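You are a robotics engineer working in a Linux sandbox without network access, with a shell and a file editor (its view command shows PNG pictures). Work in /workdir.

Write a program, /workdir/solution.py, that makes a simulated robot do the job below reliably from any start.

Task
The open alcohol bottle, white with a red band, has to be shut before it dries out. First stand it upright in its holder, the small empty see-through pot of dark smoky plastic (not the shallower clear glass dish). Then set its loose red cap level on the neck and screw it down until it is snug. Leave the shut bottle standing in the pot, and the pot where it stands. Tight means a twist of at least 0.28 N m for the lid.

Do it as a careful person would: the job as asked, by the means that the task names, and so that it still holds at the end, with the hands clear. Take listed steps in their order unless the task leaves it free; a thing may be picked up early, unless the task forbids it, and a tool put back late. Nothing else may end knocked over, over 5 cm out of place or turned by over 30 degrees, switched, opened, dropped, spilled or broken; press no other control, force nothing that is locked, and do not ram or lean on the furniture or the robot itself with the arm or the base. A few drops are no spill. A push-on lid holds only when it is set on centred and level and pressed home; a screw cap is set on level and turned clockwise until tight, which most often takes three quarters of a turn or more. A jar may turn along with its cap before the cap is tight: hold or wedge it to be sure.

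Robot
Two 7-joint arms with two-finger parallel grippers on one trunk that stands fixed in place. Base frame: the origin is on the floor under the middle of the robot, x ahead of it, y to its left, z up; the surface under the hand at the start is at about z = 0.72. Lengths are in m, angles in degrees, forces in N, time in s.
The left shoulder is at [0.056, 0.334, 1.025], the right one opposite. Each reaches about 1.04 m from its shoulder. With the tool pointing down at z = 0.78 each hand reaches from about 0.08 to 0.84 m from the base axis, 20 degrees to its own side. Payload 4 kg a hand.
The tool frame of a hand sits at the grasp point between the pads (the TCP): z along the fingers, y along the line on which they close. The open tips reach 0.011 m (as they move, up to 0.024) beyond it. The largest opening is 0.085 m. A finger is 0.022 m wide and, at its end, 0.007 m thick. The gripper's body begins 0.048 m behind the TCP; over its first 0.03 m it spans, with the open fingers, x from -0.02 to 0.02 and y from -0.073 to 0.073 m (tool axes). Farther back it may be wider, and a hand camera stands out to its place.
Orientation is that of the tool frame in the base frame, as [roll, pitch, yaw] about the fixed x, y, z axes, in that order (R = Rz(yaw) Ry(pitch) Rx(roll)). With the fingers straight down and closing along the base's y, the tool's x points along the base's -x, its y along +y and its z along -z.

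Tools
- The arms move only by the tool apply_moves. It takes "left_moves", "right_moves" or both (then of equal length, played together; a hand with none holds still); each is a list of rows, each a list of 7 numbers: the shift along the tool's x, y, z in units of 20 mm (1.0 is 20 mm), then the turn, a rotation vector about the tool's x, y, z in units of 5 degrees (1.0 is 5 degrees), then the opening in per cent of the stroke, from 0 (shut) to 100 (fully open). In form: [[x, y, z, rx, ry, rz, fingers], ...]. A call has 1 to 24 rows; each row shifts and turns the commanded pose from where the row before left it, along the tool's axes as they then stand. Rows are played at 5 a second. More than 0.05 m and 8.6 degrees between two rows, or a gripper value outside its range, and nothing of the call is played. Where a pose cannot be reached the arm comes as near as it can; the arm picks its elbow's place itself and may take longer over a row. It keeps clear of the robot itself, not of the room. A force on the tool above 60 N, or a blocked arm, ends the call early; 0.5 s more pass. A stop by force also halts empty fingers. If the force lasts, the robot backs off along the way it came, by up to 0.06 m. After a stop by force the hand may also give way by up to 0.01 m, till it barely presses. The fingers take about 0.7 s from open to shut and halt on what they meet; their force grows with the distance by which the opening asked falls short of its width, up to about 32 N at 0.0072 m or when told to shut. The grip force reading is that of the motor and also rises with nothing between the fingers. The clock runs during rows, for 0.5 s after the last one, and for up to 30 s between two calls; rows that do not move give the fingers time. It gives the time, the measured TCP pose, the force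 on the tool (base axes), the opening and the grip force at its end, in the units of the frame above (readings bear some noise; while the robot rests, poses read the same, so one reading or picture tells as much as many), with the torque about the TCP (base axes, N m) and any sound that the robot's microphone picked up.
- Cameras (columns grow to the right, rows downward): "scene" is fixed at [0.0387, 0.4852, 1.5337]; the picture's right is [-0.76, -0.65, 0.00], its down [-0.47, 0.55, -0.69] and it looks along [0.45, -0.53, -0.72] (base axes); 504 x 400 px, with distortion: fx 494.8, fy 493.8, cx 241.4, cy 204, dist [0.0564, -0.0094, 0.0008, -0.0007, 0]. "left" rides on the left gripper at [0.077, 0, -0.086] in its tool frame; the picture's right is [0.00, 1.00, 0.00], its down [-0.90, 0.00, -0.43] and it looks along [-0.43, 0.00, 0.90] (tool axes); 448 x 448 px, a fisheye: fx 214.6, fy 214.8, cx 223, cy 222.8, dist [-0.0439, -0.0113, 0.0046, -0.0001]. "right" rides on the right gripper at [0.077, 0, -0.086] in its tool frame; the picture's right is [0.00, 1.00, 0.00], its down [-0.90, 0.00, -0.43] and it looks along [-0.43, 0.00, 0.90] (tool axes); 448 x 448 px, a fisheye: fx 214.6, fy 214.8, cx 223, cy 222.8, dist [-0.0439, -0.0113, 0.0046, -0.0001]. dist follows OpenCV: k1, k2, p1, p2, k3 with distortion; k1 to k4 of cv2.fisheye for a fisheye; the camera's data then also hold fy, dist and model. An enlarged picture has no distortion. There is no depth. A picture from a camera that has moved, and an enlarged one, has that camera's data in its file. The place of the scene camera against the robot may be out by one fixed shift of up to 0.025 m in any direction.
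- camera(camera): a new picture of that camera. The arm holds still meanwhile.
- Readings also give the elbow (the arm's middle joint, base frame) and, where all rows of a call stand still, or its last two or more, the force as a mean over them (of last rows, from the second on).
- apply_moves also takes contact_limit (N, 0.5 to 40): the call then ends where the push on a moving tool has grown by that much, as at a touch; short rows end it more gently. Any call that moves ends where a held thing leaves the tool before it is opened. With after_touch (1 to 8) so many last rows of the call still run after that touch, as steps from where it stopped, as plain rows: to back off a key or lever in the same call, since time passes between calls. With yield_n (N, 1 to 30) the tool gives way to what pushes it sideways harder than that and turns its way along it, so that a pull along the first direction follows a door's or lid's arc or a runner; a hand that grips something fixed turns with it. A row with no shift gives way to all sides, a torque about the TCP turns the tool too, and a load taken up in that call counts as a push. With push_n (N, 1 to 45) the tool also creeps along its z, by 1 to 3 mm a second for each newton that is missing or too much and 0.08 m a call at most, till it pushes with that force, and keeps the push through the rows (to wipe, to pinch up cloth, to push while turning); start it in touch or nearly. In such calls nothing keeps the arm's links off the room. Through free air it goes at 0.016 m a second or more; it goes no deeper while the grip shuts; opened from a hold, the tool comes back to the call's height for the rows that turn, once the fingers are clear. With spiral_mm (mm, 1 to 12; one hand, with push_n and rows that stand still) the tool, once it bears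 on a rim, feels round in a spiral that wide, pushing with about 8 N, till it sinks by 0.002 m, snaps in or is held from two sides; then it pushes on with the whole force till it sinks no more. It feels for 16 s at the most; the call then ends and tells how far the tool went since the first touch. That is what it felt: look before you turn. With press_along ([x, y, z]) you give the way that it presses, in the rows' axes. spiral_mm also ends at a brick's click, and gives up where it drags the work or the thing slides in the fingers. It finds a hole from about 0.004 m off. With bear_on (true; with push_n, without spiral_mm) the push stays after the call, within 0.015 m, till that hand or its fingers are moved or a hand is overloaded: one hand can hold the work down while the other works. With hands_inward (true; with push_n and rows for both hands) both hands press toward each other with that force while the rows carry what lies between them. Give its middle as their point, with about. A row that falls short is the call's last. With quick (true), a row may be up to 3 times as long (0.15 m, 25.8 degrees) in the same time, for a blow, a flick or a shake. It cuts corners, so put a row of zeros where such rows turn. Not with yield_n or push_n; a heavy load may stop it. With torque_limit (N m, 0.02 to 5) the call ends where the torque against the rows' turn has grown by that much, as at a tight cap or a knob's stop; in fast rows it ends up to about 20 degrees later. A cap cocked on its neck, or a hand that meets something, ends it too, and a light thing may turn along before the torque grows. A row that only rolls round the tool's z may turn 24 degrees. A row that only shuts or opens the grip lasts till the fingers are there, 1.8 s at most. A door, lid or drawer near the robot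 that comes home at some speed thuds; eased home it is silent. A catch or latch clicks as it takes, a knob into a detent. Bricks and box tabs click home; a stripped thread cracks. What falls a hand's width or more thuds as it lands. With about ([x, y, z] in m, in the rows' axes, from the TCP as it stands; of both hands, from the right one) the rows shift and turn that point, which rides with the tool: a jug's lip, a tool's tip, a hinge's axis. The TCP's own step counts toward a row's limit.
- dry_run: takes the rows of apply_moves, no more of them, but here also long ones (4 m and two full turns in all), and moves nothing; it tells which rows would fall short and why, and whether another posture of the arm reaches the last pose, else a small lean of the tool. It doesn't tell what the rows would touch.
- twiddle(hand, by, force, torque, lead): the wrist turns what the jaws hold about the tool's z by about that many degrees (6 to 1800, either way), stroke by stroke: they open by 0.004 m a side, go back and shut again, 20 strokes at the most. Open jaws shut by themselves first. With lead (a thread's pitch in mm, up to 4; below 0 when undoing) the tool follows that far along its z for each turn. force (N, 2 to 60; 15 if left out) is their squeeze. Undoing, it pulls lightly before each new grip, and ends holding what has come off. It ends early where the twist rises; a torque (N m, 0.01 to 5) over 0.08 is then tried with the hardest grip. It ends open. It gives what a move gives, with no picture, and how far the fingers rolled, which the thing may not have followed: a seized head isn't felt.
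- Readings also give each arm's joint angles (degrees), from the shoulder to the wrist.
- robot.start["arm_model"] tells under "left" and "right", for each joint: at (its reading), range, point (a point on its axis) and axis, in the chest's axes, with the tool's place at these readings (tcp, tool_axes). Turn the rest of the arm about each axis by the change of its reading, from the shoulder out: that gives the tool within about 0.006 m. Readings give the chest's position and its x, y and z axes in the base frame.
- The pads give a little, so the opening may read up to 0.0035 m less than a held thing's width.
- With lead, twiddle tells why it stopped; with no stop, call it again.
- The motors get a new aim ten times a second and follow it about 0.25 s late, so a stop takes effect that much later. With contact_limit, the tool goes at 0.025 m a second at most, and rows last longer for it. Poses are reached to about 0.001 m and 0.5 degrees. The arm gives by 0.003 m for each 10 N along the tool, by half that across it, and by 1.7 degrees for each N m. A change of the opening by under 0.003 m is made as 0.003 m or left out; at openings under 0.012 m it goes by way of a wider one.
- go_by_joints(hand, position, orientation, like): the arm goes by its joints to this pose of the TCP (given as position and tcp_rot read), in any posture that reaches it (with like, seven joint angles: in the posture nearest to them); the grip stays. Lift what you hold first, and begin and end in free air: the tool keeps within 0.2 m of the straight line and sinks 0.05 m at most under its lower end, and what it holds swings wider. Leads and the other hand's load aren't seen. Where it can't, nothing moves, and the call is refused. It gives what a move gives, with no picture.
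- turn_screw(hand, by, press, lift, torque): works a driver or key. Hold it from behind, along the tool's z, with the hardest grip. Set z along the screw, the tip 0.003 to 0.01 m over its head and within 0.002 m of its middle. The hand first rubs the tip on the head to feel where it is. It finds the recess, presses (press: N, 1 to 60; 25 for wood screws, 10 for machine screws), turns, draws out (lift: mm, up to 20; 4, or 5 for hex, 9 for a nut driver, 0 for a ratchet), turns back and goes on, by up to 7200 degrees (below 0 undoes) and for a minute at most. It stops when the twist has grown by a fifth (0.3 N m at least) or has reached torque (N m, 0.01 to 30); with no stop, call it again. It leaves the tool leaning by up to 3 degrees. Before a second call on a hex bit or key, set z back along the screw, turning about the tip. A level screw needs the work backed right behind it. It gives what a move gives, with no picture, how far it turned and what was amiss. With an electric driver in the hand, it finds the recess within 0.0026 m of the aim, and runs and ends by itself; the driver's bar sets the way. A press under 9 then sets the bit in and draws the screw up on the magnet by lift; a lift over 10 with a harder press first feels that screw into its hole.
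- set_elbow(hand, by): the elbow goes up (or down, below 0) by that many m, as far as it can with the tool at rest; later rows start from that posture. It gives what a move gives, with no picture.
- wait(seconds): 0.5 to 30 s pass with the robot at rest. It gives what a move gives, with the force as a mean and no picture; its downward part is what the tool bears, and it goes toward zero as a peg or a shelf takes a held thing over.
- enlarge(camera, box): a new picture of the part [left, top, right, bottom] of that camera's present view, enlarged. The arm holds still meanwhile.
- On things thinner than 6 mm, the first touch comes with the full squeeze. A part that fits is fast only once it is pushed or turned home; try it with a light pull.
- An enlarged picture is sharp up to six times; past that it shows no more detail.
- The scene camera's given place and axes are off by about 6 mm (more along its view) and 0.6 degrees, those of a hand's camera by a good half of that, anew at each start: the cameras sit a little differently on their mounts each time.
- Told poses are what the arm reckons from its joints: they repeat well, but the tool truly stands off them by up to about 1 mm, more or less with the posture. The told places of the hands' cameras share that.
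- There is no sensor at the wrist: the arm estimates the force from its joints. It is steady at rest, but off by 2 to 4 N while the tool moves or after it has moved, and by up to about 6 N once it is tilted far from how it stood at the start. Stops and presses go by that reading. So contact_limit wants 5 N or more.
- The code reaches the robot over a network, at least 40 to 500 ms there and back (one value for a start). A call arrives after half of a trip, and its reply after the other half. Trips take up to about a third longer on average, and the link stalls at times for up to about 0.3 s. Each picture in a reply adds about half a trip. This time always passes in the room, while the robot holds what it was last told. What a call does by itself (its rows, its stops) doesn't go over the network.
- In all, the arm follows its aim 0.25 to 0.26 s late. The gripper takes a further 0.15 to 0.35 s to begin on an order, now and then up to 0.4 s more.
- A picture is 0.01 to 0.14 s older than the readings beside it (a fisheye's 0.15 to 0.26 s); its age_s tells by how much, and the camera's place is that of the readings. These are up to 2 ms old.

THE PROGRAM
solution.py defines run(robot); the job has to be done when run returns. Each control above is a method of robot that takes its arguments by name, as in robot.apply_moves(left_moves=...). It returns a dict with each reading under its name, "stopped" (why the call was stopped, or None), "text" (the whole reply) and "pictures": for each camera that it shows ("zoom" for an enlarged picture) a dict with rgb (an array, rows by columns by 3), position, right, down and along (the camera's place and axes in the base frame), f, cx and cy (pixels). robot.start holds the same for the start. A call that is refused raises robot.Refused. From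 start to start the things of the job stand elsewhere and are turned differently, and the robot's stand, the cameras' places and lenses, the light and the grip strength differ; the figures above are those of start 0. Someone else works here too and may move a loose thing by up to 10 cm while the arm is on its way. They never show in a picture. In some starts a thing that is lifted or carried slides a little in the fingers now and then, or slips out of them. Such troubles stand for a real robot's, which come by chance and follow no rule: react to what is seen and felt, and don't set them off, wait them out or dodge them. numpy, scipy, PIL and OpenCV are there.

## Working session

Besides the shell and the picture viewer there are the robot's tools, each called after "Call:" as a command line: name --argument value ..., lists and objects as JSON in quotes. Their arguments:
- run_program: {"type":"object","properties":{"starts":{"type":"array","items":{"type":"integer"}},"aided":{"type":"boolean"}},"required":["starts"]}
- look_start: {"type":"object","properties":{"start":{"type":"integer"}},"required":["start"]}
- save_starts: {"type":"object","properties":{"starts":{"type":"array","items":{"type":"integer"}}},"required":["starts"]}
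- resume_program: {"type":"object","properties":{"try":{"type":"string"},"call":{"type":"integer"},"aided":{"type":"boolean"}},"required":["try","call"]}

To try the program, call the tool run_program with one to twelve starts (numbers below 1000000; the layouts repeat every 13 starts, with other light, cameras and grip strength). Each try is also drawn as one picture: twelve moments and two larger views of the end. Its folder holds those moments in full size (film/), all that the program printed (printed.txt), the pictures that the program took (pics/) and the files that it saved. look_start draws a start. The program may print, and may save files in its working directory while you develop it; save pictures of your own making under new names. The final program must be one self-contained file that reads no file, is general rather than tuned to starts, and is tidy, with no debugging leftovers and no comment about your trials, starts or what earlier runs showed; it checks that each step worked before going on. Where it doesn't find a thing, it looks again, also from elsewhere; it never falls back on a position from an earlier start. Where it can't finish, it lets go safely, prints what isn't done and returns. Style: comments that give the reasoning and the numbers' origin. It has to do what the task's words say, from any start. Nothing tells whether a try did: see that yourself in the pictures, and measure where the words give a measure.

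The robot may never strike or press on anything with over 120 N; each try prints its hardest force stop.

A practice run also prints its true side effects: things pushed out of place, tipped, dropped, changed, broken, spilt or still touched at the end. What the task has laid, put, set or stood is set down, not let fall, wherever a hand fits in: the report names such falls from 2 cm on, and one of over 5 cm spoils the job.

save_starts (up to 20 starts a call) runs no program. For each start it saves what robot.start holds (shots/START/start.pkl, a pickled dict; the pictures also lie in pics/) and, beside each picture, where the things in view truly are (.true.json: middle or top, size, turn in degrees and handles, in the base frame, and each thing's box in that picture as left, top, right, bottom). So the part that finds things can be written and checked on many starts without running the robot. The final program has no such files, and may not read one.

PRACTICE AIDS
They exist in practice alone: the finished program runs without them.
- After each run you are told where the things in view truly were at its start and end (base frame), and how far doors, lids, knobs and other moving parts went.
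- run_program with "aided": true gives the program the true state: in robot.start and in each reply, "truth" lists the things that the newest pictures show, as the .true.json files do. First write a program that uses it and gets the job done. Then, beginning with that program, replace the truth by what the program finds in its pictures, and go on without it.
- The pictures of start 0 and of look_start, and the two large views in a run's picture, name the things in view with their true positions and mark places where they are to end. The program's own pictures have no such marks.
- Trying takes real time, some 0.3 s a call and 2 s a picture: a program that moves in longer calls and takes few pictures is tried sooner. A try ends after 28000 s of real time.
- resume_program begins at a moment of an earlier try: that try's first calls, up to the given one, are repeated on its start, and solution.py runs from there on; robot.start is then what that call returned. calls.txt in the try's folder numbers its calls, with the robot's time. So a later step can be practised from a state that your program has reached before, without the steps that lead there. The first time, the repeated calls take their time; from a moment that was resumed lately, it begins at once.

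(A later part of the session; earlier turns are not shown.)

```bash
cd /workdir && sed -n 420,830p dev/main.py
```

```text
        to_elbow = a * along + np.sqrt(UPPER_ARM ** 2 - a * a) * unit(UP - along[2] * along)
        bend = np.degrees(np.arccos(np.clip(unit(to_wrist - to_elbow) @ R[:, 2], -1, 1)))
        return min(d - 0.29, 0.71 - d, 0.003 * min(114 - bend, bend - 15), np.hypot(*to_wrist[:2]) - 0.16)

    def reaches(self, waypoint):
        """Whether the arm, at its present tilt, reaches (x, y, z, azimuth) with some margin in every joint."""
        p, azimuth = waypoint[:3], waypoint[3]
        return self.ease(p, attitude(azimuth, self.tilt)) > 0.005 and 20 < self.roll_at(p, azimuth) < 340

    def play(self, rows, **options):
        """Play rows (without their opening); True if a touch that was asked for ended them."""
        stopped = None
        for i in range(0, len(rows), 24):
            moves = [[*map(float, row), self.grip] for row in rows[i:i + 24]]
            stopped = self.call('apply_moves', **{f'{self.name}_moves': moves}, **options)
            if stopped:
                self.azimuth, self.tilt = self.measured_attitude(self.azimuth_for(self.p, 180))
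                break
        if self.slipped():
            raise Trouble(f'what the {self.name} hand held has slipped out of its grip')
        if stopped and not options:
            raise Trouble(stopped)
        return bool(stopped)

    def slipped(self):
        """Whether the fingers have closed in on what they held, by more than the pads give."""
        return self.width is not None and abs(self.read('opening') - self.width) > 0.004

    def move(self, p=None, azimuth=None, tilt=None, speed=0.15, **options):
        """Go in a straight line. Rows start from the measured pose, so no error is carried on."""
        start, R = self.p, self.R
        p = start if p is None else p
        old = np.array([self.azimuth, self.tilt])
        new = np.array([self.azimuth if azimuth is None else azimuth, self.tilt if tilt is None else tilt])
        # Five rows are played in a second, and a row may turn by 8.6 degrees at most.
        count = int(max(np.linalg.norm(p - start) / (speed / 5), np.linalg.norm(new - old) / 7)) + 1
        # The arm reaches an attitude to half a degree; chasing that would only shake fine moves.
        turning = angle_between(R, attitude(*new)) > 1 or np.linalg.norm(new - old) > 1
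        if not turning and np.linalg.norm(p - start) < 0.0002:
            return False
        rows = []
        for k in range(1, count + 1):
            onward = attitude(*(old + (new - old) * k / count)) if turning else R
            rows.append([*(R.T @ (p - start) / count / 0.02),
                         *(Rotation.from_matrix(R.T @ onward).as_rotvec(degrees=True) / 5)])
            R = onward
        self.parked, (self.azimuth, self.tilt) = False, new
        if self.play(rows, **options):
            return True
        # A hand that has given way to a push begins its next move up to 0.01 from where it stands.
        if np.linalg.norm(self.p - p) > 0.015 or angle_between(self.R, R) > 3:
            self.azimuth, self.tilt = self.measured_attitude(self.azimuth_for(self.p, 180))
            raise Trouble(f'the {self.name} arm fell short of a pose')
        return False

    def follow(self, waypoints, speed):
        for waypoint in waypoints:
            self.move(waypoint[:3], waypoint[3], speed=speed)

    def lower(self, target, beyond=0.0, speed=0.025):
        """Feel the way down to target and a little beyond; False if something bars it higher up.

        The force reading wanders by up to 4 N in motion, so an early stop counts only if it repeats.
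        """
        height = np.inf
        while self.p[2] < height - 0.001:
            height = self.p[2]
            if not self.move(target - beyond * UP, speed=speed, contact_limit=6) or self.p[2] < target[2] + 0.003:
                return True
        return False

    def rise(self, z):
        if self.p[2] < z - 0.003:
            self.move(at(self.p, z), speed=0.1)

    def travel(self, p, azimuth, tilt=0.0):
        """Take the empty hand to p by its joints, above everything, into the posture with the elbow up."""
        self.rise(TRAVEL_Z)
        R, above = attitude(azimuth, tilt), at(p, max(p[2], TRAVEL_Z))
        swing = -self.side * self.bearing(above - WRIST_TO_TCP * R[:, 2])
        # Joint angles with the arm in the vertical plane through shoulder and wrist.
        like = ([swing, 50, 0, 125, 0, -85, 0] if tilt == SIDE_TILT
                else [swing, 25, 0, 90, 0, 70, 180 - self.roll_at(p, azimuth)])
        self.parked = False
        stopped = self.call('go_by_joints', hand=self.name, position=above.tolist(), like=[float(q) for q in like],
                            orientation=Rotation.from_matrix(R).as_euler('xyz', degrees=True).tolist())
        self.azimuth, self.tilt = self.measured_attitude(azimuth)
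        if stopped or np.linalg.norm(self.p - above) > 0.01:
            raise Trouble(stopped or f'the {self.name} arm fell short of a pose')
        self.azimuth, self.tilt = azimuth, tilt
        if p[2] < above[2]:
            self.move(p, speed=0.1)

    def park(self):
        """Wait out of the other arm's way, high over this arm's own end of the bench."""
        if not self.parked:
            p = np.array([0.36, 0.58 * self.side, 1.05])
            self.travel(p, self.azimuth_for(p, 90))
            self.parked = True

    def open(self, percent=100.0):
        self.grip, self.width, self.source = percent, None, None
        if abs(self.read('opening') - STROKE * percent / 100) > 0.003:
            self.play([[0] * 6])

    def shut_on(self, name):
        self.grip = 0.0
        self.play([[0] * 6])
        # The pads give, so the opening reads up to 0.0035 under the thing's width.
        if not -0.005 < self.read('opening') - 2 * SIZES[name][0] < 0.002:
            raise Trouble(f'the {self.name} fingers shut to {self.read("opening"):.3f} m, not on the {name}')
        self.width = self.read('opening')

    def corrected(self, pic):
        """The picture's data as arrays, with the camera's place put right once its error is known."""
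        pic = {**pic, **{key: np.array(pic[key], float) for key in ('position', 'right', 'down', 'along')}}
        if self.mount is not None:
            pic['position'] += self.R @ self.mount
        return pic

    def look(self):
        return self.corrected(self.robot.camera(camera=self.name)['pictures'][self.name])

    def enlarge(self, pic, foot, radius, height):
        """An enlarged picture of an upright cylinder in the present view pic; at most six times, as is sharp."""
        uv = project(pic, foot + np.array(arc(radius + 0.012, (0, height), range(0, 360, 30))))
        side = min(pic['rgb'].shape[:2]) - 1
        uv = np.clip(uv, 0, side)
        half = int(np.clip(np.ptp(uv, axis=0).max() / 2, side / 12 + 1, side / 3))
        u, v = (int(c) for c in np.clip((uv.min(0) + uv.max(0)) / 2, half, side - half))
        reply = self.robot.enlarge(camera=self.name, box=[u - half, v - half, u + half, v + half])
        return self.corrected(reply['pictures']['zoom'])

    def measure(self, pic, name, foot, **options):
        """The pose of the cap or bottle that should be upright at foot, from an enlargement of pic; or None."""
        return fit_edges(self.enlarge(pic, foot, *SIZES[name]), name, Pose(foot, UP), **options)

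    def find(self, pic, name, near=None):
        """The pose of the thing where the view pic shows it on the bench (or in the pot); or None."""
        for place in candidates(pic, name, near):
            zoom = self.enlarge(pic, place, *SIZES[name])
            if name.endswith('bottle'):
                pose = fit_edges(zoom, name, Pose(place, UP), share=0.5)  # a cap hides a third of the edges
            else:
                pose = (fit_loose_cap if name == 'cap' else fit_pot)(zoom, place)
            # The fits take the height from the thing's size, so look-alikes at other heights fail here.
            if pose and abs(pose.foot[2] - BENCH) < 0.015:
                return pose
        return None

    def held_bottle(self, foot):
        """The pose of the bottle in the fingers, whose foot should be near foot unless it has slid down."""
        pic = self.look()
        for slide in (0.0, 0.012):  # one fit reaches 0.008 to either side
            pose = self.measure(pic, 'bottle', foot - slide * UP, held=True, height=0.01, tilt=5.0)
            if pose:
                return pose
        raise Trouble('the bottle is not seen in the fingers')


# ------------------------------------------------------------------------------------------- job

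BOTTLE_GRIP = 0.1035  # TCP over the foot: as deep as the gripper's body (0.048 behind it) allows
CARRY_FOOT_Z = BENCH + POT_H + 0.016  # low for an open bottle, yet over the pot's rim even after a slide
CAP_LOW_Z = BENCH + 0.066  # TCP with the cap's foot 0.04 up, just over the glass dish
CAP_HIGH_Z = 0.925  # TCP with the cap's foot 0.025 over the bottles
CAP_OPENING = 60.0  # per cent; 10 mm of room on either side of the cap
CAP_SEATED = -0.0095  # the cap's foot against the mouth when it lies on the thread
RIGHTING_TILT = -50  # the flattest at which the gripper's body stays 0.05 above the bench
PITCH = 0.004  # the cap sinks this far in a turn
KNOWN = 0.0001  # as a standard deviation, pins a fit to the height given
TIGHT = 0.28  # N m, from the task
# Hand places to search from, spread over the part of the bench that is within reach.
LOOKOUTS = ((0.40, 0.25), (0.40, -0.20), (0.56, 0.05), (0.33, 0.0), (0.50, 0.42), (0.52, -0.30))
LOOKS = 4  # how often a thing may turn out to have been moved within one step
ROUNDS = 12  # how often the job is taken up before it is given up; every slip costs a round

Roles = namedtuple('Roles', 'worker holder approach')
# take and leave are azimuths; a cap with a spot is first set down there, tilted by spot_tilt.
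Carry = namedtuple('Carry', 'margin hand tilt take leave spot spot_tilt', defaults=(None, None))


class Job:
    """What is known of the things and of the job's progress, and the steps that advance it."""

    def __init__(self, robot):
        self.hands = Hand(robot, 'left'), Hand(robot, 'right')
        self.places = {}  # where on the bench things were last seen
        self.cap_axis = UP  # from the loose cap's open end to its top
        self.vacated = {}  # where bottle and cap were first taken from, so there is room there
        self.roles = None
        self.holding = False  # whether the holder is down beside the bottle
        self.potted = self.capped = self.tight = False
        self.setbacks = 0  # after each one, the hands come at things from another side

    def other(self, hand):
        return self.hands[hand is self.hands[0]]

    def varied(self, roll):
        """The roll, shifted further with each setback and to either side in turn, within 30 to 330."""
        shift = 50 * ((self.setbacks + 1) // 2) * (1 if self.setbacks % 2 else -1)
        return 30 + (roll + shift - 30) % 300

    # -- finding things

    def note(self, hand, pic, name):
        """Look for a thing in a view and remember its place; True if it was seen."""
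        pose = hand.find(pic, name, self.places.get(name))
        if pose:
            self.places[name] = at(pose.foot, BENCH)
            if name == 'cap':
                self.cap_axis = pose.axis
        return bool(pose)

    def confirm_bottle(self, hand):
        """Take the bottle's place anew from a hand that has arrived above it."""
        if not self.note(hand, hand.look(), 'bottle'):
            del self.places['bottle']
            raise Trouble('the bottle no longer stands where it was put')

    def survey(self, *needed, wanted=()):
        """Find those of the things that have no place yet: from where the hands are, then from elsewhere."""
        def views():
            yield from self.hands
            for xy in LOOKOUTS:
                hand, p = self.hands[xy[1] < 0.1], at(xy, 1.04)
                self.other(hand).park()
                hand.travel(p, hand.azimuth_for(p, self.varied(50)))
                yield hand

        def missing(names):
            return [name for name in names if name not in self.places]

        for hand in views() if missing(needed + wanted) else ():
            pic = hand.look()
            for name in missing(needed + wanted):
                self.note(hand, pic, name)
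            if not missing(needed + wanted):
                break
        if missing(needed):
            raise Trouble(f'the {missing(needed)[0]} was not found')

    def calibrate(self, hand):
        """Learn how far the camera sits from its told place, which is several millimetres.

        The hand rolls in thirds of a turn above a thing. The camera's error turns with it, so the
        mean of the three sightings is the thing's true place, and what is left over is the error.
        """
        for _ in range(LOOKS):
            if hand.mount is not None:
                return
            name = max((n for n in ('bottle', 'cap', 'pot') if n in self.places),
                       key=lambda n: min(hand.ease(at(self.places[n], TRAVEL_Z), attitude(0, 0)), 0.01))
            p = at(self.places[name], LOOK_Z)
            hand.travel(p, hand.azimuth_for(p, 60))
            feet, frames = [], []
            for roll in (60, 180, 300):
                hand.move(p, hand.azimuth_for(p, roll))
                pose = hand.find(hand.look(), name, p)
                if not pose or apart(pose.foot, p) > 0.025:
                    break
                feet.append(pose.foot)
                frames.append(hand.R)
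            else:
                foot = at(np.mean(feet, 0), BENCH + POT_FLOOR * (name == 'bottle' and self.potted))
                errors = np.array([R.T @ (foot - seen) for R, seen in zip(frames, feet)])
                if errors.std(0).max() < 0.002:  # otherwise the thing was moved meanwhile
                    hand.mount, self.places[name] = errors.mean(0), at(foot, BENCH)
                    return
            del self.places[name]
            self.survey(name)
            self.other(hand).park()
        raise Trouble(f'the {hand.name} camera could not be calibrated')

    def inspect(self, hand=None):
        """See from a slant whether the bottle stands upright in the pot, and whether the cap is on its neck.

        A hand that is given is above the bottle already.
        """
        if not hand:
            self.survey('bottle')
            p = at(self.places['bottle'], TRAVEL_Z)
            hand = max(self.hands, key=lambda hand: hand.ease(p, attitude(0, 0)))
            self.other(hand).park()
            hand.travel(p, hand.azimuth_for(p, self.varied(90)))
        # From 0.14 aside, the wall covers the lowest 36 mm of the bottle wherever that stands in the pot.
        spots = [self.places['bottle'] + CAMERA_OUT * heading(hand.azimuth) - 0.14 * heading(hand.azimuth + turn)
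                 for turn in (0, -45, 45, -90, 90)]
        hand.move(max((at(p, LOOK_Z + 0.01) for p in spots), key=lambda p: min(hand.ease(p, hand.R), ROOMY)))
        pic = hand.look()
        bottle = hand.find(pic, 'bottle', self.places.pop('bottle'))
        if not bottle:
            raise Trouble('the bottle is not seen standing upright')
        self.places['bottle'] = at(bottle.foot, BENCH)
        self.potted = behind_smoke(pic, bottle.foot)
        if self.potted:
            self.places.pop('pot', None)  # from now on the two are one thing
        # A cap agrees along 0.8 of its outline, the bare neck with its red collar along 0.4.
        seat = bottle.foot + (MOUTH_Z + CAP_SEATED) * UP
        self.capped = hand.measure(pic, 'cap', seat, aside=0.003, tilt=5.0, share=0.6) is not None
        self.tight = self.tight and self.capped

    # -- planning: choices are rated by their margin in m, and preferences count as a few mm of it

    def posts(self, *names):
        """The things as upright posts; a bottle is four: room for the pot, body, cone, and neck with cap."""
        bottle = (SIZES['pot'], (BODY_R, 0.11), (0.02, 0.125), (CAP_R, 0.157))
        return [(self.places[name] + h * UP, r) for name in names if name in self.places
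                for r, h in (bottle if name.endswith('bottle') else (SIZES[name],))]

    @staticmethod
    def margin(hand, p, azimuth, tilt, opening, posts):
        """The least of the hand's margins of reach and of clearance on its way down to p."""
        R = attitude(azimuth, tilt)
        return min(ROOMY, hand.ease(p, R), hand.ease(at(p, TRAVEL_Z), R),
                   *(clearance(p + dz * UP, R, opening, posts) for dz in (0, 0.03, 0.06, 0.1)))

    def best_way_down(self, hand, p, tilt, opening, posts, liked, rolls=ROLLS):
        """Margin and azimuth of the roomiest way down to p; among equals, the roll nearest to liked."""
        return max((self.margin(hand, p, hand.azimuth_for(p, roll), tilt, opening, posts) - 2e-5 * abs(roll - liked),
                    hand.azimuth_for(p, roll)) for roll in rolls)

    def plan_roles(self, bottle):
        """Which hand holds the bottle at that place, and from where: best from its own side and the front."""
        def margin(roles):
            R, back = attitude(roles.approach + 180, SIDE_TILT), 0.05 * heading(roles.approach)
            p = at(bottle, SIDE_GRIP_Z)
            return min(0.04, roles.worker.ease(at(bottle, 0.95), attitude(0, 0)),
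                       *(roles.holder.ease(q, R) for q in (p, p - back, at(p - back, TRAVEL_Z))),
                       *(clearance(q, R, STROKE, self.posts('water bottle')) for q in (p, p - back))
                       ) - 5e-5 * abs(abs(roles.approach) - 65)

        return max((Roles(self.other(holder), holder, -holder.side * angle)
                    for holder in self.hands for angle in range(30, 106, 5)), key=margin)

    def leave_bottle(self, hand, tilt):
        """Margin and azimuth for lowering the bottle into the pot.

        The hand first stops short of the pot with its camera above it. That spot is best on the side
        that the bottle comes from, and on the bench's clear front strip, round x = 0.42.
        """
        bottle, pot, posts = self.places['bottle'], self.places['pot'], self.posts('water bottle')
        p = at(pot, BENCH + POT_FLOOR + BOTTLE_GRIP)

        def rated(azimuth):
            spot = at(pot + CAMERA_OUT * heading(azimuth), CARRY_FOOT_Z + BOTTLE_GRIP)
            margin = min(self.margin(hand, p, azimuth, tilt, STROKE, posts),
                         self.margin(hand, spot, azimuth, tilt, 2 * BODY_R, posts),
                         *(apart(spot, top) - r - BODY_R for top, r in posts))
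            return margin - 0.1 * abs(spot[0] - min(pot[0], 0.42)) - 0.03 * (apart(spot, bottle) - apart(pot, bottle))

        return max((rated(hand.azimuth_for(p, roll)), hand.azimuth_for(p, roll)) for roll in ROLLS)

    def plan_bottle(self):
        """The hand and attitudes to carry the bottle with: upright, near its shoulder and turning little, at best."""
        bottle, pot, plans = self.places['bottle'], self.places['pot'], []
        for hand in self.hands:
            for tilt in (0, 15, 30):
                there, leave = self.leave_bottle(hand, tilt)
                here, take = self.best_way_down(hand, bottle + BOTTLE_GRIP * UP, tilt, STROKE,
                                                self.posts('water bottle', 'pot'),
                                                self.varied(hand.roll_at(pot, leave)))
                bonus = 0.002 * (hand.mount is not None) - 2e-4 * tilt - 0.01 * apart(hand.shoulder, pot)
                plans.append(Carry(min(here, there) + bonus, hand, tilt, take, leave))
        return max(plans, key=lambda plan: plan.margin)

    def cap_grip(self, tilt, azimuth=None):
        """The TCP that has the pads on the cap's middle and the tips' lowest corner 3 mm above the bench."""
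        angle = np.radians(tilt)
        height = 0.003 + FINGER_TIP * np.cos(angle) + 0.01 * np.sin(angle)
        back = 0 if azimuth is None else (height - 0.012) * np.tan(angle) * heading(azimuth)
        return self.places['cap'] + height * UP - back

    def plan_cap(self):
        """The hand and attitudes to carry the cap with, if possible straight to the neck.

        A cap that has fallen over, or rolled to where no hand reaches both it and the neck, is first
        set down where there is room. Tilting the hand in between turns it from its side onto its
        open end, or from its top onto its side.
        """
        cap, posts = self.places['cap'], self.posts('water bottle', 'bottle')
        opening, plans = STROKE * CAP_OPENING / 100, []
        upright, upside_down = lean(self.cap_axis) < 45, lean(self.cap_axis) > 135
        spots = [p for p in self.vacated.values() if not upright or apart(p, cap) > 0.03]
        for hand in self.hands:
            rolls = ROLLS if upright or upside_down else [hand.roll_at(cap, bearing_of(-self.cap_axis)) % 360]
            for tilt in (30,) if upside_down else (0, 15, 30):
                here, take = self.best_way_down(hand, self.cap_grip(tilt), tilt, opening, posts,
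                                                self.varied(180), rolls)
                bonus = 0.002 * (hand.mount is not None) - 5e-4 * tilt
                if upright:
                    there, leave = self.best_way_down(hand, self.mouth + 0.016 * UP, tilt, opening,
                                                      self.posts('water bottle'), hand.roll_at(self.mouth, take))
                    plans.append(Carry(min(here, there) + bonus, hand, tilt, take, leave))
                for spot in spots:
                    spot_tilt = tilt if upright else RIGHTING_TILT
                    there, leave = self.best_way_down(hand, spot + 0.03 * UP, spot_tilt, opening, posts,
                                                      hand.roll_at(spot, take))
                    plans.append(Carry(min(here, there) + bonus - ROOMY, hand, tilt, take, leave, spot, spot_tilt))
        if not plans:
            raise Trouble('the cap lies on its side or top, and no free spot is known to right it on')
        return max(plans, key=lambda plan: plan.margin)

    def low_way(self, hand, goal, azimuth):
        """Waypoints (x, y, z, azimuth) that take the cap as near to goal as it gets without rising."""
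        posts = self.posts('water bottle', 'bottle')
        room = min(clearance(hand.p, hand.R, 2 * CAP_R, posts), ROOMY) - 0.003
        # In front is the bench's edge, and from 0.56 on stand things too tall to pass over.
        front, back = min(hand.p[0], goal[0]) - 0.045, max(hand.p[0], 0.52)

        def free(waypoint):
```

```bash
cd /workdir && sed -n 830,1240p dev/main.py
```

```text
        def free(waypoint):
            p, R = waypoint[:3], attitude(waypoint[3], hand.tilt)
            return front < p[0] <= back and hand.reaches(waypoint) and clearance(p, R, 2 * CAP_R, posts) > room

        start, end = np.append(hand.p, hand.azimuth), np.append(at(goal, CAP_LOW_Z), azimuth)
        vias = [start] + [start + np.append(d * heading(a), 0) for d in (0.05, 0.1) for a in range(0, 360, 30)]
        ways = [[via, [*takewhile(free, np.linspace(via, end, 60))][-1]]
                for via in vias if all(map(free, np.linspace(start, via, 10)))]
        return min(ways, key=lambda way: apart(way[-1], goal) + 0.2 * apart(way[0], start), default=[])

    def level_way(self, hand, goal, azimuth, berths):
        """Waypoints (x, y, z, azimuth) to above goal at the hand's height, with the arm in reach all along.

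        berths gives, for the things to be passed, the distance that is wanted from their axes.
        """
        start, end = np.append(hand.p, hand.azimuth), np.append(at(goal, hand.p[2]), azimuth)

        def legs(way):
            return [np.linspace(a, b, 40) for a, b in zip([start] + way, way)]

        def cost(leg):
            """2 cm for the halt, and the length, which counts threefold for each cm that it cuts into a berth."""
            cut = sum(np.maximum(berths[name] - apart(leg, self.places[name]), 0)
                      for name in berths if name in self.places)
            return 0.02 + apart(leg[0], leg[-1]) * np.mean(3 ** (100 * cut))

        # Detours keep between the bench's edge and the taller things at its back. A tilted hand may
        # be in reach at both ends and yet not halfway round, so it may also do its turning on one leg.
        vias = [p[:3] + d * heading(a) for p in (start, end) for d in (0.08, 0.16) for a in range(0, 360, 30)]
        vias = [start[:3], end[:3]] + [via for via in vias if 0.32 < via[0] < max(start[0], end[0])]
        ways = [[end]] + [[np.append(via, hand.azimuth + share * (azimuth - hand.azimuth)), end]
                          for via in vias for share in (0.5, 0, 1)]
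        ways.sort(key=lambda way: sum(map(cost, legs(way))))
        return next((way for way in ways if all(map(hand.reaches, np.vstack(legs(way))))), ways[0])

    # -- taking and carrying

    def reach_for(self, name, plan, heights, opening, also):
        """Bring a hand down over a thing, looking at each height, until it is found as the plan assumed.

        Someone may have moved it, or one of the other things that the plan rests on, on the way.
        """
        for _ in range(LOOKS):
            self.survey(name)
            hand = plan().hand
            self.other(hand).park()
            self.calibrate(hand)
            carry, before, axis = plan(), dict(self.places), self.cap_axis
            if carry.hand is not hand:
                continue
            hand.open(opening)
            hand.travel(at(self.places[name], heights[0]), carry.take, carry.tilt)
            for z in heights:
                hand.move(at(self.places[name], z), speed=0.1)
                pic = hand.look()
                if not self.note(hand, pic, name):
                    del self.places[name]
                    hand.rise(TRAVEL_Z)
                    break
                for other in also if z == heights[0] else ():
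                    self.note(hand, pic, other)
                if any(apart(self.places[n], before[n]) > 0.015 for n in before) or axis @ self.cap_axis < 0.99:
                    break
            else:
                return carry
        raise Trouble(f'the {name} was not found in the same place twice')

    def take(self, hand, name, p):
        """Go down to p and grip the thing there, remembering how, so that it can be put back."""
        if not hand.lower(p):
            raise Trouble(f'the fingers met something on their way down to the {name}')
        hand.shut_on(name)
        hand.source = name, hand.p, hand.azimuth, hand.tilt
        self.vacated.setdefault(name, self.places[name])

    def carry_bottle(self, hand, goal, azimuth):
        """Take the open bottle slowly to above goal: not over the pot, and wide of the water bottle."""
        # The taller of the two also has to clear the fingers as they swing round.
        hand.follow(self.level_way(hand, goal, azimuth, {'pot': 0.07, 'water bottle': 0.11}), speed=0.06)

    def carry_cap(self, hand, goal, azimuth, tilt):
        """Take the cap to above goal. It stays low while the way is free, so that a slip does less harm."""
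        if hand.p[2] < CAP_LOW_Z + 0.01:
            hand.rise(CAP_LOW_Z)
            hand.follow(self.low_way(hand, goal, azimuth), speed=0.08)
        if apart(hand.p, goal) > 0.005 or abs(hand.azimuth - azimuth) > 1:
            hand.rise(CAP_HIGH_Z)
            hand.follow(self.level_way(hand, goal, azimuth, {}), speed=0.08)
        hand.move(tilt=tilt)

    @staticmethod
    def align(hand, bottle, foot):
        """Move so that the held bottle's foot comes to foot, and right it if it has swung between the pads."""
        swing = np.degrees(np.arcsin(bottle.axis @ heading(hand.azimuth)))
        tilt = hand.tilt + (np.clip(swing, -15, 15) if abs(swing) > 1.5 else 0)
        turn = attitude(hand.azimuth, tilt) @ attitude(hand.azimuth, hand.tilt).T
        hand.move(foot + turn @ (hand.p - bottle.foot), tilt=tilt, speed=0.04)

    # -- step 1: the bottle into the pot

    def stand_bottle(self):
        """Take the bottle from above, carry it to the pot and lower it onto the pot's floor."""
        self.survey('bottle', 'pot', wanted=() if self.setbacks else ('water bottle',))
        carry = self.reach_for('bottle', self.plan_bottle, (LOOK_Z,), 100.0, also=('water bottle', 'pot'))
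        hand = carry.hand
        self.take(hand, 'bottle', self.places['bottle'] + BOTTLE_GRIP * UP)
        hand.move(at(hand.p, CARRY_FOOT_Z + BOTTLE_GRIP), speed=0.04)
        bottle = hand.held_bottle(hand.p - BOTTLE_GRIP * UP)
        if apart(bottle.foot, hand.p) > 0.01:
            raise Trouble('the bottle hangs askew in the fingers')

        for _ in range(LOOKS):  # carry it to where the camera looks straight into the pot
            pot, drop = self.places['pot'], hand.p[2] - bottle.foot[2]
            _, azimuth = self.leave_bottle(hand, carry.tilt)
            hand.rise(CARRY_FOOT_Z + drop)
            self.carry_bottle(hand, pot + CAMERA_OUT * heading(azimuth), azimuth)
            bottle = hand.held_bottle(hand.p - drop * UP)
            if not self.note(hand, hand.look(), 'pot'):
                del self.places['pot']
                raise Trouble('the pot is no longer to be seen')
            if apart(self.places['pot'], pot) < 0.02:
                break
        else:
            raise Trouble('the pot was not found in the same place twice')

        # Pot and bottle are measured by the same camera, so its errors cancel; the play is 2.8 mm.
        pot, drop = self.places['pot'], hand.p[2] - bottle.foot[2]
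        hand.rise(CARRY_FOOT_Z + drop)
        bottle = Pose(at(bottle.foot, hand.p[2] - drop), bottle.axis)
        for _ in range(3):
            self.align(hand, bottle, at(pot, CARRY_FOOT_Z))
            bottle = hand.held_bottle(at(pot, CARRY_FOOT_Z))
            if apart(bottle.foot, pot) < 0.0015 and lean(bottle.axis) < 2:
                break
        # The rim would stop the bottle high up; a stop just short of the floor means that it has slid.
        floor = hand.p + at(pot, BENCH + POT_FLOOR) - bottle.foot
        if not hand.lower(floor, beyond=0.006) and hand.p[2] > floor[2] + 0.018:
            raise Trouble('the bottle met something on its way into the pot')
        hand.open()
        hand.rise(LOOK_Z)
        self.places['bottle'] = pot
        self.inspect(hand)
        if not self.potted:
            del self.places['pot']
            raise Trouble('the bottle stands outside the pot')

    # -- step 2: the cap onto the neck

    @property
    def mouth(self):
        return self.places['bottle'] + (POT_FLOOR + MOUTH_Z) * UP

    def fetch_cap(self):
        """End with the cap upright in a hand's fingers; returns the plan that it was taken by."""
        for _ in range(LOOKS):
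            carry = self.reach_for('cap', self.plan_cap, (LOOK_Z, BENCH + 0.09), CAP_OPENING, also=('water bottle',))
            hand = carry.hand
            self.take(hand, 'cap', self.cap_grip(carry.tilt, carry.take))
            if carry.spot is None:
                return carry
            self.carry_cap(hand, carry.spot, carry.leave, carry.spot_tilt)
            if not hand.lower(carry.spot + 0.03 * UP, beyond=0.015):
                raise Trouble('the cap met something on its way down to the bench')
            hand.open(CAP_OPENING)
            hand.rise(CAP_HIGH_Z)
            hand.move(tilt=0)
            del self.places['cap']
        raise Trouble('the cap does not come to stand upright')

    def neck_view(self, hand, pic):
        """Where a hand's view shows the middle of the mouth. Its height is known, as the bottle stands in the pot."""
        zoom = hand.enlarge(pic, self.mouth + (BAND[0] - MOUTH_Z) * UP, CAP_R, COLLAR_Z - BAND[0])
        bottle = fit_edges(zoom, 'bottle', Pose(self.mouth - MOUTH_Z * UP, UP), height=KNOWN, reach=0.006)
        if not bottle:
            raise Trouble(f'the {hand.name} camera does not see the neck')
        return bottle.foot + MOUTH_Z * bottle.axis

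    @staticmethod
    def cap_in_hand(hand, pic, foot, bias=None):
        """Where the held cap's foot is, given where the arm reckons it to be; and the bias of its seen height.

        The camera is sure to 0.1 mm across its line of sight, but off by up to 2 mm along it. That
        bias is learnt, when none is given, from a cap whose height is known. The arm's reckoning of
        the height is better still, so it counts unless the cap is seen to have slid in the fingers.
        """
        zoom = hand.enlarge(pic, foot - 0.005 * UP, CAP_R, CAP_H + 0.005)
        cap = fit_edges(zoom, 'cap', Pose(foot, UP), held=True, aside=0.005, height=0.01, reach=0.006)
        if cap:
            bias = cap.foot[2] - foot[2] if bias is None else bias
            height = foot[2] if abs(cap.foot[2] - bias - foot[2]) < 0.0015 else cap.foot[2] - bias
            cap = fit_edges(zoom, 'cap', Pose(at(cap.foot, height), UP), held=True, height=KNOWN, reach=0.003)
        if not cap:
            raise Trouble('the cap is not seen in the fingers')
        return cap.foot, bias

    def set_cap(self):
        """Bring the cap to 5 mm over the mouth, centre it by sight, and lower it until it meets the thread."""
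        self.survey('bottle')
        carry = self.fetch_cap()
        hand = carry.hand
        cap, bias = self.cap_in_hand(hand, hand.look(), self.places['cap'])
        hang = hand.R.T @ (hand.p - cap)
        self.carry_cap(hand, self.mouth, carry.leave, carry.tilt)
        hang = hand.R @ hang  # from the cap's foot to the TCP
        self.confirm_bottle(hand)

        # The cap passes the rim only within about 1 mm. The camera's line of sight is the least sure
        # axis: along it the fits put the cap 0.5 mm short, and the aim is varied if it lands on the rim.
        for nudge in (-0.0005, -0.0005, -0.0013, 0.0003, -0.002, 0.001):
            aim = 0.005 * UP + nudge * heading(hand.azimuth)
            for tolerance in (0.0005, 0.0005, 0.0007, 0.0007, 0.001):  # the arm makes fine moves only roughly
                hand.call('wait', seconds=0.5)  # pictures are up to 0.26 s old
                pic = hand.look()
                # Cap and neck are fitted in the same view, so that the camera's own errors cancel.
                mouth = self.neck_view(hand, pic)
                cap, bias = self.cap_in_hand(hand, pic, hand.p - hang, bias)
                hang = hand.p - cap
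                if apart(cap, mouth + aim) < tolerance and cap[2] < mouth[2] + aim[2] + 0.002:
                    break
                hand.move(mouth + aim + hang, speed=0.03)
            hand.lower(mouth + at(aim, CAP_SEATED) + hang, beyond=0.005, speed=0.01)
            height = hand.p[2] - hang[2] - mouth[2]
            if height < CAP_SEATED / 2:  # only a cap on the thread is let go; off the rim it would fall
                hand.open(CAP_OPENING)
                hand.rise(LOOK_Z)
                del self.places['cap']
                self.capped = True
                return
            hang, bias = hang + height * UP, None  # the touch on the rim has told the cap's true height
            hand.move(hand.p + aim[2] * UP, speed=0.02)
        raise Trouble('the cap keeps landing on the rim of the neck')

    # -- step 3: screwing it down

    def hold_bottle(self):
        """The worker looks where the bottle stands and waits beyond it; the holder grips it from the side."""
        self.survey('bottle')
        self.roles = worker, holder, approach = self.plan_roles(self.places['bottle'])
        holder.park()
        self.calibrate(worker)
        worker.open(CAP_OPENING)
        roll = worker.roll_at(self.mouth, approach + 180) % 360  # its camera is then on the side away from the holder
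        worker.travel(at(self.mouth, LOOK_Z), worker.azimuth_for(self.mouth, roll))
        self.confirm_bottle(worker)
        worker.move(at(self.mouth + 0.12 * heading(approach), CAP_HIGH_Z))

        bottle = self.places['bottle'] + POT_FLOOR * UP
        ready = at(bottle - 0.05 * heading(approach), TRAVEL_Z)
        holder.open()
        holder.travel(ready, approach + 180, SIDE_TILT)
        self.holding = True
        if not holder.lower(at(ready, SIDE_GRIP_Z + 0.1)) or not holder.lower(at(ready, SIDE_GRIP_Z)):
            raise Trouble('the holder met something on its way down')
        # The worker's camera has placed the bottle to a millimetre; the rest is this camera's error.
        holder.mount = None
        seen = holder.measure(holder.look(), 'bottle', bottle)
        if not seen or apart(seen.foot, bottle) > 0.015:
            del self.places['bottle']
            raise Trouble('the bottle no longer stands where it was put')
        holder.mount = holder.R.T @ (bottle - seen.foot)
        # The TCP stops 4 mm short of the axis, as the finger tips advance while they shut.
        holder.move(at(bottle - 0.004 * heading(approach), SIDE_GRIP_Z), speed=0.05)
        holder.shut_on('bottle')

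    def twist(self):
        """The torque on the cap as the mean of what the two arms feel, apart from their unknown bias."""
        worker, holder, _ = self.roles
        return (worker.reply[f'{worker.name}_moment'][2] - worker.reply[f'{holder.name}_moment'][2]) / 2

    def settled_twist(self):
        """The twist at rest, averaged against the readings' noise."""
        readings = []
        for _ in range(3):
            self.roles.worker.call('wait', seconds=0.5)
            readings.append(self.twist())
        return np.mean(readings)

    def turn_cap(self, stroke):
        """Turn clockwise by up to stroke, following the thread down; True once the twist has clearly risen.

        The arms' torque readings drift by 0.2 N m or so as the wrist turns, so the twist is counted
        from what was read a little earlier. The cap goes from slack to snug within 30 degrees.
        """
        worker, turned, readings, firm_at = self.roles.worker, 0, [(-30, self.settled_twist())], None
        twist = 0.0
        while turned < stroke:
            step = 4 if twist > 0.15 else 8
            worker.play([[0, 0, PITCH * step / 360 / 0.02, 0, 0, step / 5]])
            turned, worker.azimuth = turned + step, worker.azimuth - step
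            slack = [value for angle, value in readings if angle <= (firm_at or turned) - 24][-4:]
            readings.append((turned, self.twist()))
            twist = np.mean([value for _, value in readings[-2:]]) - np.median(slack)
            firm_at = (firm_at or turned) if twist > (0.2 if firm_at else TIGHT) else None
            # Weak fingers slip on the cap before the twist reaches the full mark.
            if twist > 2.1 * TIGHT or (firm_at and turned >= firm_at + 16):
                return True
        return False

    def tighten(self):
        """Turn the cap until the twist that both arms feel, and lose on letting go, is well over TIGHT.

        One stroke is enough for the usual three quarters of a turn; a cap that needs more is gripped anew.
        """
        self.hold_bottle()
        worker, holder, _ = self.roles
        sunk = CAP_SEATED
        for _ in range(6):
            worker.rise(LOOK_Z)
            # Clockwise is towards lower azimuths: begin at the end of the wrist's range that leaves 310 degrees.
            worker.move(at(self.mouth, LOOK_Z), worker.azimuth_for(self.mouth, 180 + 155 * worker.side), 0)
            cap = worker.measure(worker.look(), 'cap', self.mouth + sunk * UP, height=0.001, share=0.7)
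            if not cap or apart(cap.foot, self.mouth) > 0.008:
                self.capped = False
                raise Trouble('the cap is not seen on the neck')
            if not worker.lower(cap.foot + (FINGER_TIP + 0.002) * UP):
                raise Trouble('the fingers met something on their way down to the cap')
            worker.shut_on('cap')
            risen = self.turn_cap(304)
            loaded = self.settled_twist()
            worker.open(CAP_OPENING)
            # Neither arm moves while the fingers open, so their bias drops out of this difference.
            twist = loaded - self.settled_twist()
            worker.rise(LOOK_Z)
            pic = holder.look()  # from the side
            mouth = self.neck_view(holder, pic)
            cap = holder.measure(pic, 'cap', mouth + sunk * UP, aside=0.001, tilt=5.0, reach=0.005)
            if not cap:
                raise Trouble('the holder does not see the cap on the neck')
            sunk = cap.foot[2] - mouth[2]
            # A cap that is merely jammed would sit askew, or would not have sunk along the thread.
            if risen and twist > 1.3 * TIGHT and lean(cap.axis) < 8 and sunk < CAP_SEATED - PITCH / 4:
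                print(f'The cap is tight, at a twist of about {twist:.2f} N m.')
                self.tight = True
                return
        raise Trouble('the cap does not come tight')

    # -- letting go

    def release_bottle(self):
        """The worker makes way, then the holder opens, backs off and parks."""
        worker, holder, approach = self.roles
        self.put_down(worker)
        worker.move(at(holder.p + 0.15 * heading(approach), worker.p[2]), speed=0.1)
        if holder.width:
            holder.open()
            holder.move(holder.p - 0.05 * heading(approach), speed=0.05)
        holder.open()
        holder.park()
        self.holding = False

    def put_down(self, hand):
        """Empty a hand and raise it. A thing that it still holds goes back where it was taken."""
        name, p, azimuth, tilt = hand.source or (None,) * 4
        if name and not hand.slipped():
            if name == 'cap':
                self.carry_cap(hand, p, azimuth, tilt)
            elif apart(hand.p, p) > 0.003:
                hand.rise(CARRY_FOOT_Z + BOTTLE_GRIP + 0.01)
                self.carry_bottle(hand, p, azimuth)
            hand.lower(p, beyond=0.005)
        elif name == 'bottle' and hand.read('opening') > NECK_R:
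            hand.width = None  # the fingers have caught the neck, and the bottle may hang from them
            hand.lower(at(hand.p, BENCH + MOUTH_Z - 0.01))
        hand.open(100.0 if name == 'bottle' else max(hand.grip, CAP_OPENING))
        hand.rise(TRAVEL_Z)
        self.places.pop(name, None)

    def clear_hands(self):
        """Leave both hands empty and high above the bench."""
        if self.holding:
            self.release_bottle()
        for hand in self.hands:
            self.put_down(hand)

    # -- the whole job

    def steps_left(self):
        return {what: step for what, step, done in (
            ('standing the bottle in the pot', self.stand_bottle, self.potted),
            ('setting the cap on', self.set_cap, self.capped),
            ('screwing the cap tight', self.tighten, self.tight)) if not done}

    def take_up(self):
        """See how the job stands and do what is left of it; True if nothing was."""
        self.clear_hands()
        if self.vacated:  # until a thing has been taken, all is still to do
            self.inspect()
        steps = self.steps_left()
        for step in steps.values():
            step()
        return not steps


def run(robot):
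    job, troubles = Job(robot), (Trouble, robot.Refused)
    for _ in range(ROUNDS):
        try:
            if job.take_up():
                report = 'Done: the shut bottle stands in its pot.'
                break
        except troubles as trouble:
            print(f'Setback: {trouble}.')
            job.setbacks += 1
    else:
        report = 'Not done: ' + (', '.join(job.steps_left()) or 'the last look at the bottle') + '.'
    try:
        job.clear_hands()
    except troubles as trouble:
        print(f'The hands could not be taken clear: {trouble}.')
    print(report)
```

```bash
cd /workdir && cat dev/p10.py && cat dev/ed.py && cat dev/wrap.py && timeout 500 python3 dev/p10.py | tail -40
```

```text
__name__='x'; exec(open('dev/p9.py').read())
bad=0;n=0
for s in range(13):
    st,T=start(s); r=Rb(); r.start=st; J=Job(r)
    for k in range(14):
        J.setbacks=int(rng.integers(1,5)); pot=at(T['pot'],BENCH); cap0=at(T['cap'],BENCH); w=at(T['water'],BENCH)
        while True:
            c=cap0+(pot-cap0)*rng.uniform(0,1.1)+rng.normal(0,.05,3)*[1,1,0]
            if apart(c,pot)>.048 and apart(c,w)>.042 and c[0]>.3: break
        J.places={'bottle':pot,'cap':c,'water bottle':w}; J.vacated={'bottle':at(T['bottle'],BENCH),'cap':cap0}
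        J.cap_axis=[UP,UP,-UP,heading(rng.uniform(0,360))][k%4]
        p=J.plan_cap(); h=p.hand; m=p.margin+(ROOMY if p.spot is not None else 0)+5e-4*p.tilt
        goal=J.mouth if p.spot is None else p.spot
        put(h,at(c,CAP_LOW_Z),p.take,p.tilt); lw=J.low_way(h,goal,p.leave)
        e=lw[-1] if lw else np.append(h.p,h.azimuth)
        put(h,at(e,CAP_HIGH_Z),e[3],p.tilt); hw=J.level_way(h,goal,p.leave,{}); P=path(h,hw)
        ease=min(h.ease(q[:3],attitude(q[3],p.tilt)) for q in P); n+=1
        if m<0.002 or ease<0.003: bad+=1; print(s,np.round(c[:2],3),'ax',np.round(J.cap_axis,1),'dpot %.3f dwat %.3f'%(apart(c,pot),apart(c,w)),h.name,p.tilt,'m %.3f ease %.3f'%(m,ease),p.spot is not None,len(lw),len(hw))
print(bad,n)
def edit(path, pairs):
    s=open(path).read()
    for old,new in pairs:
        if isinstance(old,tuple):
            i=s.index(old[0]); j=s.index(old[1],i) if old[1] else len(s); s=s[:i]+new+s[j:]
        else:
            assert s.count(old)==1,(s.count(old),old); s=s.replace(old,new)
    open(path,'w').write(s)


# ===== development wrapper =====
import pickle as _pk, sys as _sys, traceback as _tb, warnings as _w
_w.simplefilter('ignore')
_T = {}; _n = [0]; _f = [None]; _clock = [0]
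def _log(*a): print('%6.1f' % _clock[0], *a, file=_f[0], flush=True)
def _upd(r):
    _clock[0] = r.get('clock', _clock[0])
    for t in r.get('truth', []):
        n = {'alcohol bottle': 'bottle', 'smoky plastic pot': 'pot', 'distilled water bottle': 'water'}.get(t['name'])
        if t['name'] == 'lid' and not (t['centre'][2] == 0.863 and t['yaw'] == -90): n = 'cap'
        if n: _T[n] = t
def _truth(): return ' '.join('%s %s y%d t%d' % (n[0], _T[n]['centre'], _T[n]['yaw'], _T[n]['tilt']) for n in ('bottle', 'cap', 'pot') if n in _T)
def _where():
    return '>'.join(f.name for f in _tb.extract_stack()[:-2] if f.name[0] not in '_<' and f.name not in ('run', 'play', 'call', 'main', 'corrected'))[-48:]
class _Robot:
    def __init__(s, r): s._r = r; s.start = r.start; s.Refused = r.Refused; _upd(r.start)
    def __getattr__(s, k):
        def f(**kw):
            r = getattr(s._r, k)(**kw); _upd(r)
            if k not in ('camera', 'enlarge'):
                h = kw.get('hand') or ('left' if 'left_moves' in kw else 'right' if 'right_moves' in kw else None)
                extra = [(x, r[x]) for x in r if not x.startswith(('left_', 'right_', 'chest', 'stopped')) and x not in ('text', 'truth', 'pictures', 'clock') and 'joints allow' not in x]
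                if h: _log(h[0], _where(), r[h+'_position'], 'yaw', r[h+'_tcp_rot'][2], 'F', r[h+'_ft_force'], 'Mz', r['left_moment'][2], r['right_moment'][2], 'op', r[h+'_opening'], r[h+'_grasp_force'], 'q', np.round(r[h+'_joint angles']).astype(int).tolist(), 'el %.2f' % r[h+'_elbow'][2], ('STOP '+r['stopped'][:75]) if r['stopped'] else '', extra or '', _truth())
            return r
        return f
_corr = Hand.corrected
def _corrected(s, pic):
    pic = _corr(s, pic); _n[0] += 1
    _pk.dump(dict(tag=_where(), pic=pic, truth=dict(_T), tool=(s.p, s.R), hand=s.name), open('p%03d.pkl' % _n[0], 'wb'))
    return pic
Hand.corrected = _corrected
def _fmt(v):
    if v is None: return 'None'
    if isinstance(v, Pose): return '%s lean %.1f' % (np.round(v.foot*1e3, 1).tolist(), lean(v.axis))
    if isinstance(v, Hand): return v.name
    if isinstance(v, np.ndarray): return str(np.round(v*1e3, 1).tolist())
    if isinstance(v, (tuple, list)): return '(' + ', '.join(map(_fmt, v)) + ')'
    if isinstance(v, float): return '%.4f' % v
    return str(v)
def _trace(owner, name, label=lambda a: ''):
    g = owner[name] if isinstance(owner, dict) else getattr(owner, name)
    def _g(*a, **k):
        v = g(*a, **k)
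        if v is not None or 'fit_loose' not in _where(): _log('   #', name, label(a), 'p%03d' % _n[0], _fmt(v))
        return v
    if isinstance(owner, dict): owner[name] = _g
    else: setattr(owner, name, _g)
_trace(globals(), 'fit_edges', lambda a: a[1]); _trace(globals(), 'fit_pot'); _trace(globals(), 'fit_loose_cap'); _trace(globals(), 'candidates', lambda a: a[1]); _trace(globals(), 'behind_smoke')
for _k in ('plan_bottle', 'plan_cap', 'low_way', 'level_way', 'neck_view', 'settled_twist', 'turn_cap'): _trace(Job, _k)
_trace(Job, 'cap_in_hand'); Job.cap_in_hand = staticmethod(Job.cap_in_hand)
_trace(Job, 'calibrate', lambda a: _fmt(a[1].mount))
_init = Trouble.__init__
def _tinit(s, *a): _log('   !!! TROUBLE', a); _init(s, *a)
Trouble.__init__ = _tinit
_run = run
def run(robot):
    _f[0] = open('log.txt', 'w')
    _run(_Robot(robot))
0 [0.54  0.018] ax [0.1 1.  0. ] dpot 0.077 dwat 0.192 right 0 m -0.011 ease 0.138 True 2 1
0 [ 0.428 -0.115] ax [ 1.  -0.3  0. ] dpot 0.129 dwat 0.075 right 0 m -0.013 ease 0.138 True 2 1
0 [ 0.531 -0.152] ax [0. 0. 1.] dpot 0.175 dwat 0.049 right 15 m -0.000 ease 0.065 False 2 1
1 [0.444 0.119] ax [0. 0. 1.] dpot 0.050 dwat 0.221 left 15 m 0.000 ease 0.111 False 2 1
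2 [0.436 0.035] ax [-0.9 -0.4  0. ] dpot 0.245 dwat 0.249 left 0 m 0.027 ease -0.011 True 2 1
2 [0.525 0.215] ax [-1.   0.2  0. ] dpot 0.096 dwat 0.348 left 0 m -0.003 ease -0.011 True 0 1
2 [0.506 0.195] ax [-0. -0. -1.] dpot 0.100 dwat 0.336 left 30 m 0.030 ease -0.037 True 2 1
3 [0.392 0.274] ax [0. 0. 1.] dpot 0.055 dwat 0.411 right 15 m -0.003 ease 0.024 False 2 1
4 [ 0.526 -0.07 ] ax [-1.   0.1  0. ] dpot 0.237 dwat 0.095 right 0 m 0.000 ease 0.124 True 2 1
4 [0.463 0.048] ax [-0. -0. -1.] dpot 0.105 dwat 0.221 left 30 m 0.029 ease -0.066 True 2 1
5 [0.531 0.237] ax [-0. -0. -1.] dpot 0.154 dwat 0.358 left 30 m 0.030 ease -0.059 True 2 1
5 [0.543 0.345] ax [-0.1  1.   0. ] dpot 0.076 dwat 0.463 left 0 m -0.001 ease 0.135 True 2 1
6 [0.53  0.087] ax [-0. -0. -1.] dpot 0.132 dwat 0.202 left 30 m 0.028 ease -0.055 True 2 1
6 [0.452 0.143] ax [0.7 0.7 0. ] dpot 0.055 dwat 0.269 left 0 m -0.020 ease 0.107 True 2 1
6 [0.444 0.101] ax [-0. -0. -1.] dpot 0.098 dwat 0.232 left 30 m 0.029 ease -0.049 True 2 1
8 [ 0.478 -0.014] ax [0.5 0.8 0. ] dpot 0.214 dwat 0.052 right 15 m -0.000 ease 0.126 True 2 1
9 [0.423 0.155] ax [-0.5  0.9  0. ] dpot 0.091 dwat 0.273 left 0 m -0.003 ease 0.096 True 2 1
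9 [0.485 0.181] ax [-0.8  0.5  0. ] dpot 0.088 dwat 0.266 right 0 m -0.022 ease 0.147 True 2 1
10 [ 0.508 -0.055] ax [0. 0. 1.] dpot 0.497 dwat 0.043 left 15 m -0.007 ease 0.075 False 2 1
10 [0.395 0.386] ax [0. 0. 1.] dpot 0.050 dwat 0.476 left 15 m 0.001 ease 0.094 False 2 1
11 [0.402 0.003] ax [1.  0.1 0. ] dpot 0.076 dwat 0.252 right 0 m -0.014 ease 0.049 True 2 1
11 [ 0.396 -0.053] ax [-0. -0. -1.] dpot 0.132 dwat 0.242 left 30 m 0.029 ease -0.048 True 2 1
12 [0.46 0.15] ax [-0. -0. -1.] dpot 0.127 dwat 0.310 left 30 m 0.030 ease -0.096 True 2 1
12 [0.442 0.208] ax [0.2 1.  0. ] dpot 0.069 dwat 0.369 right 0 m -0.028 ease 0.086 True 2 1
24 182
```

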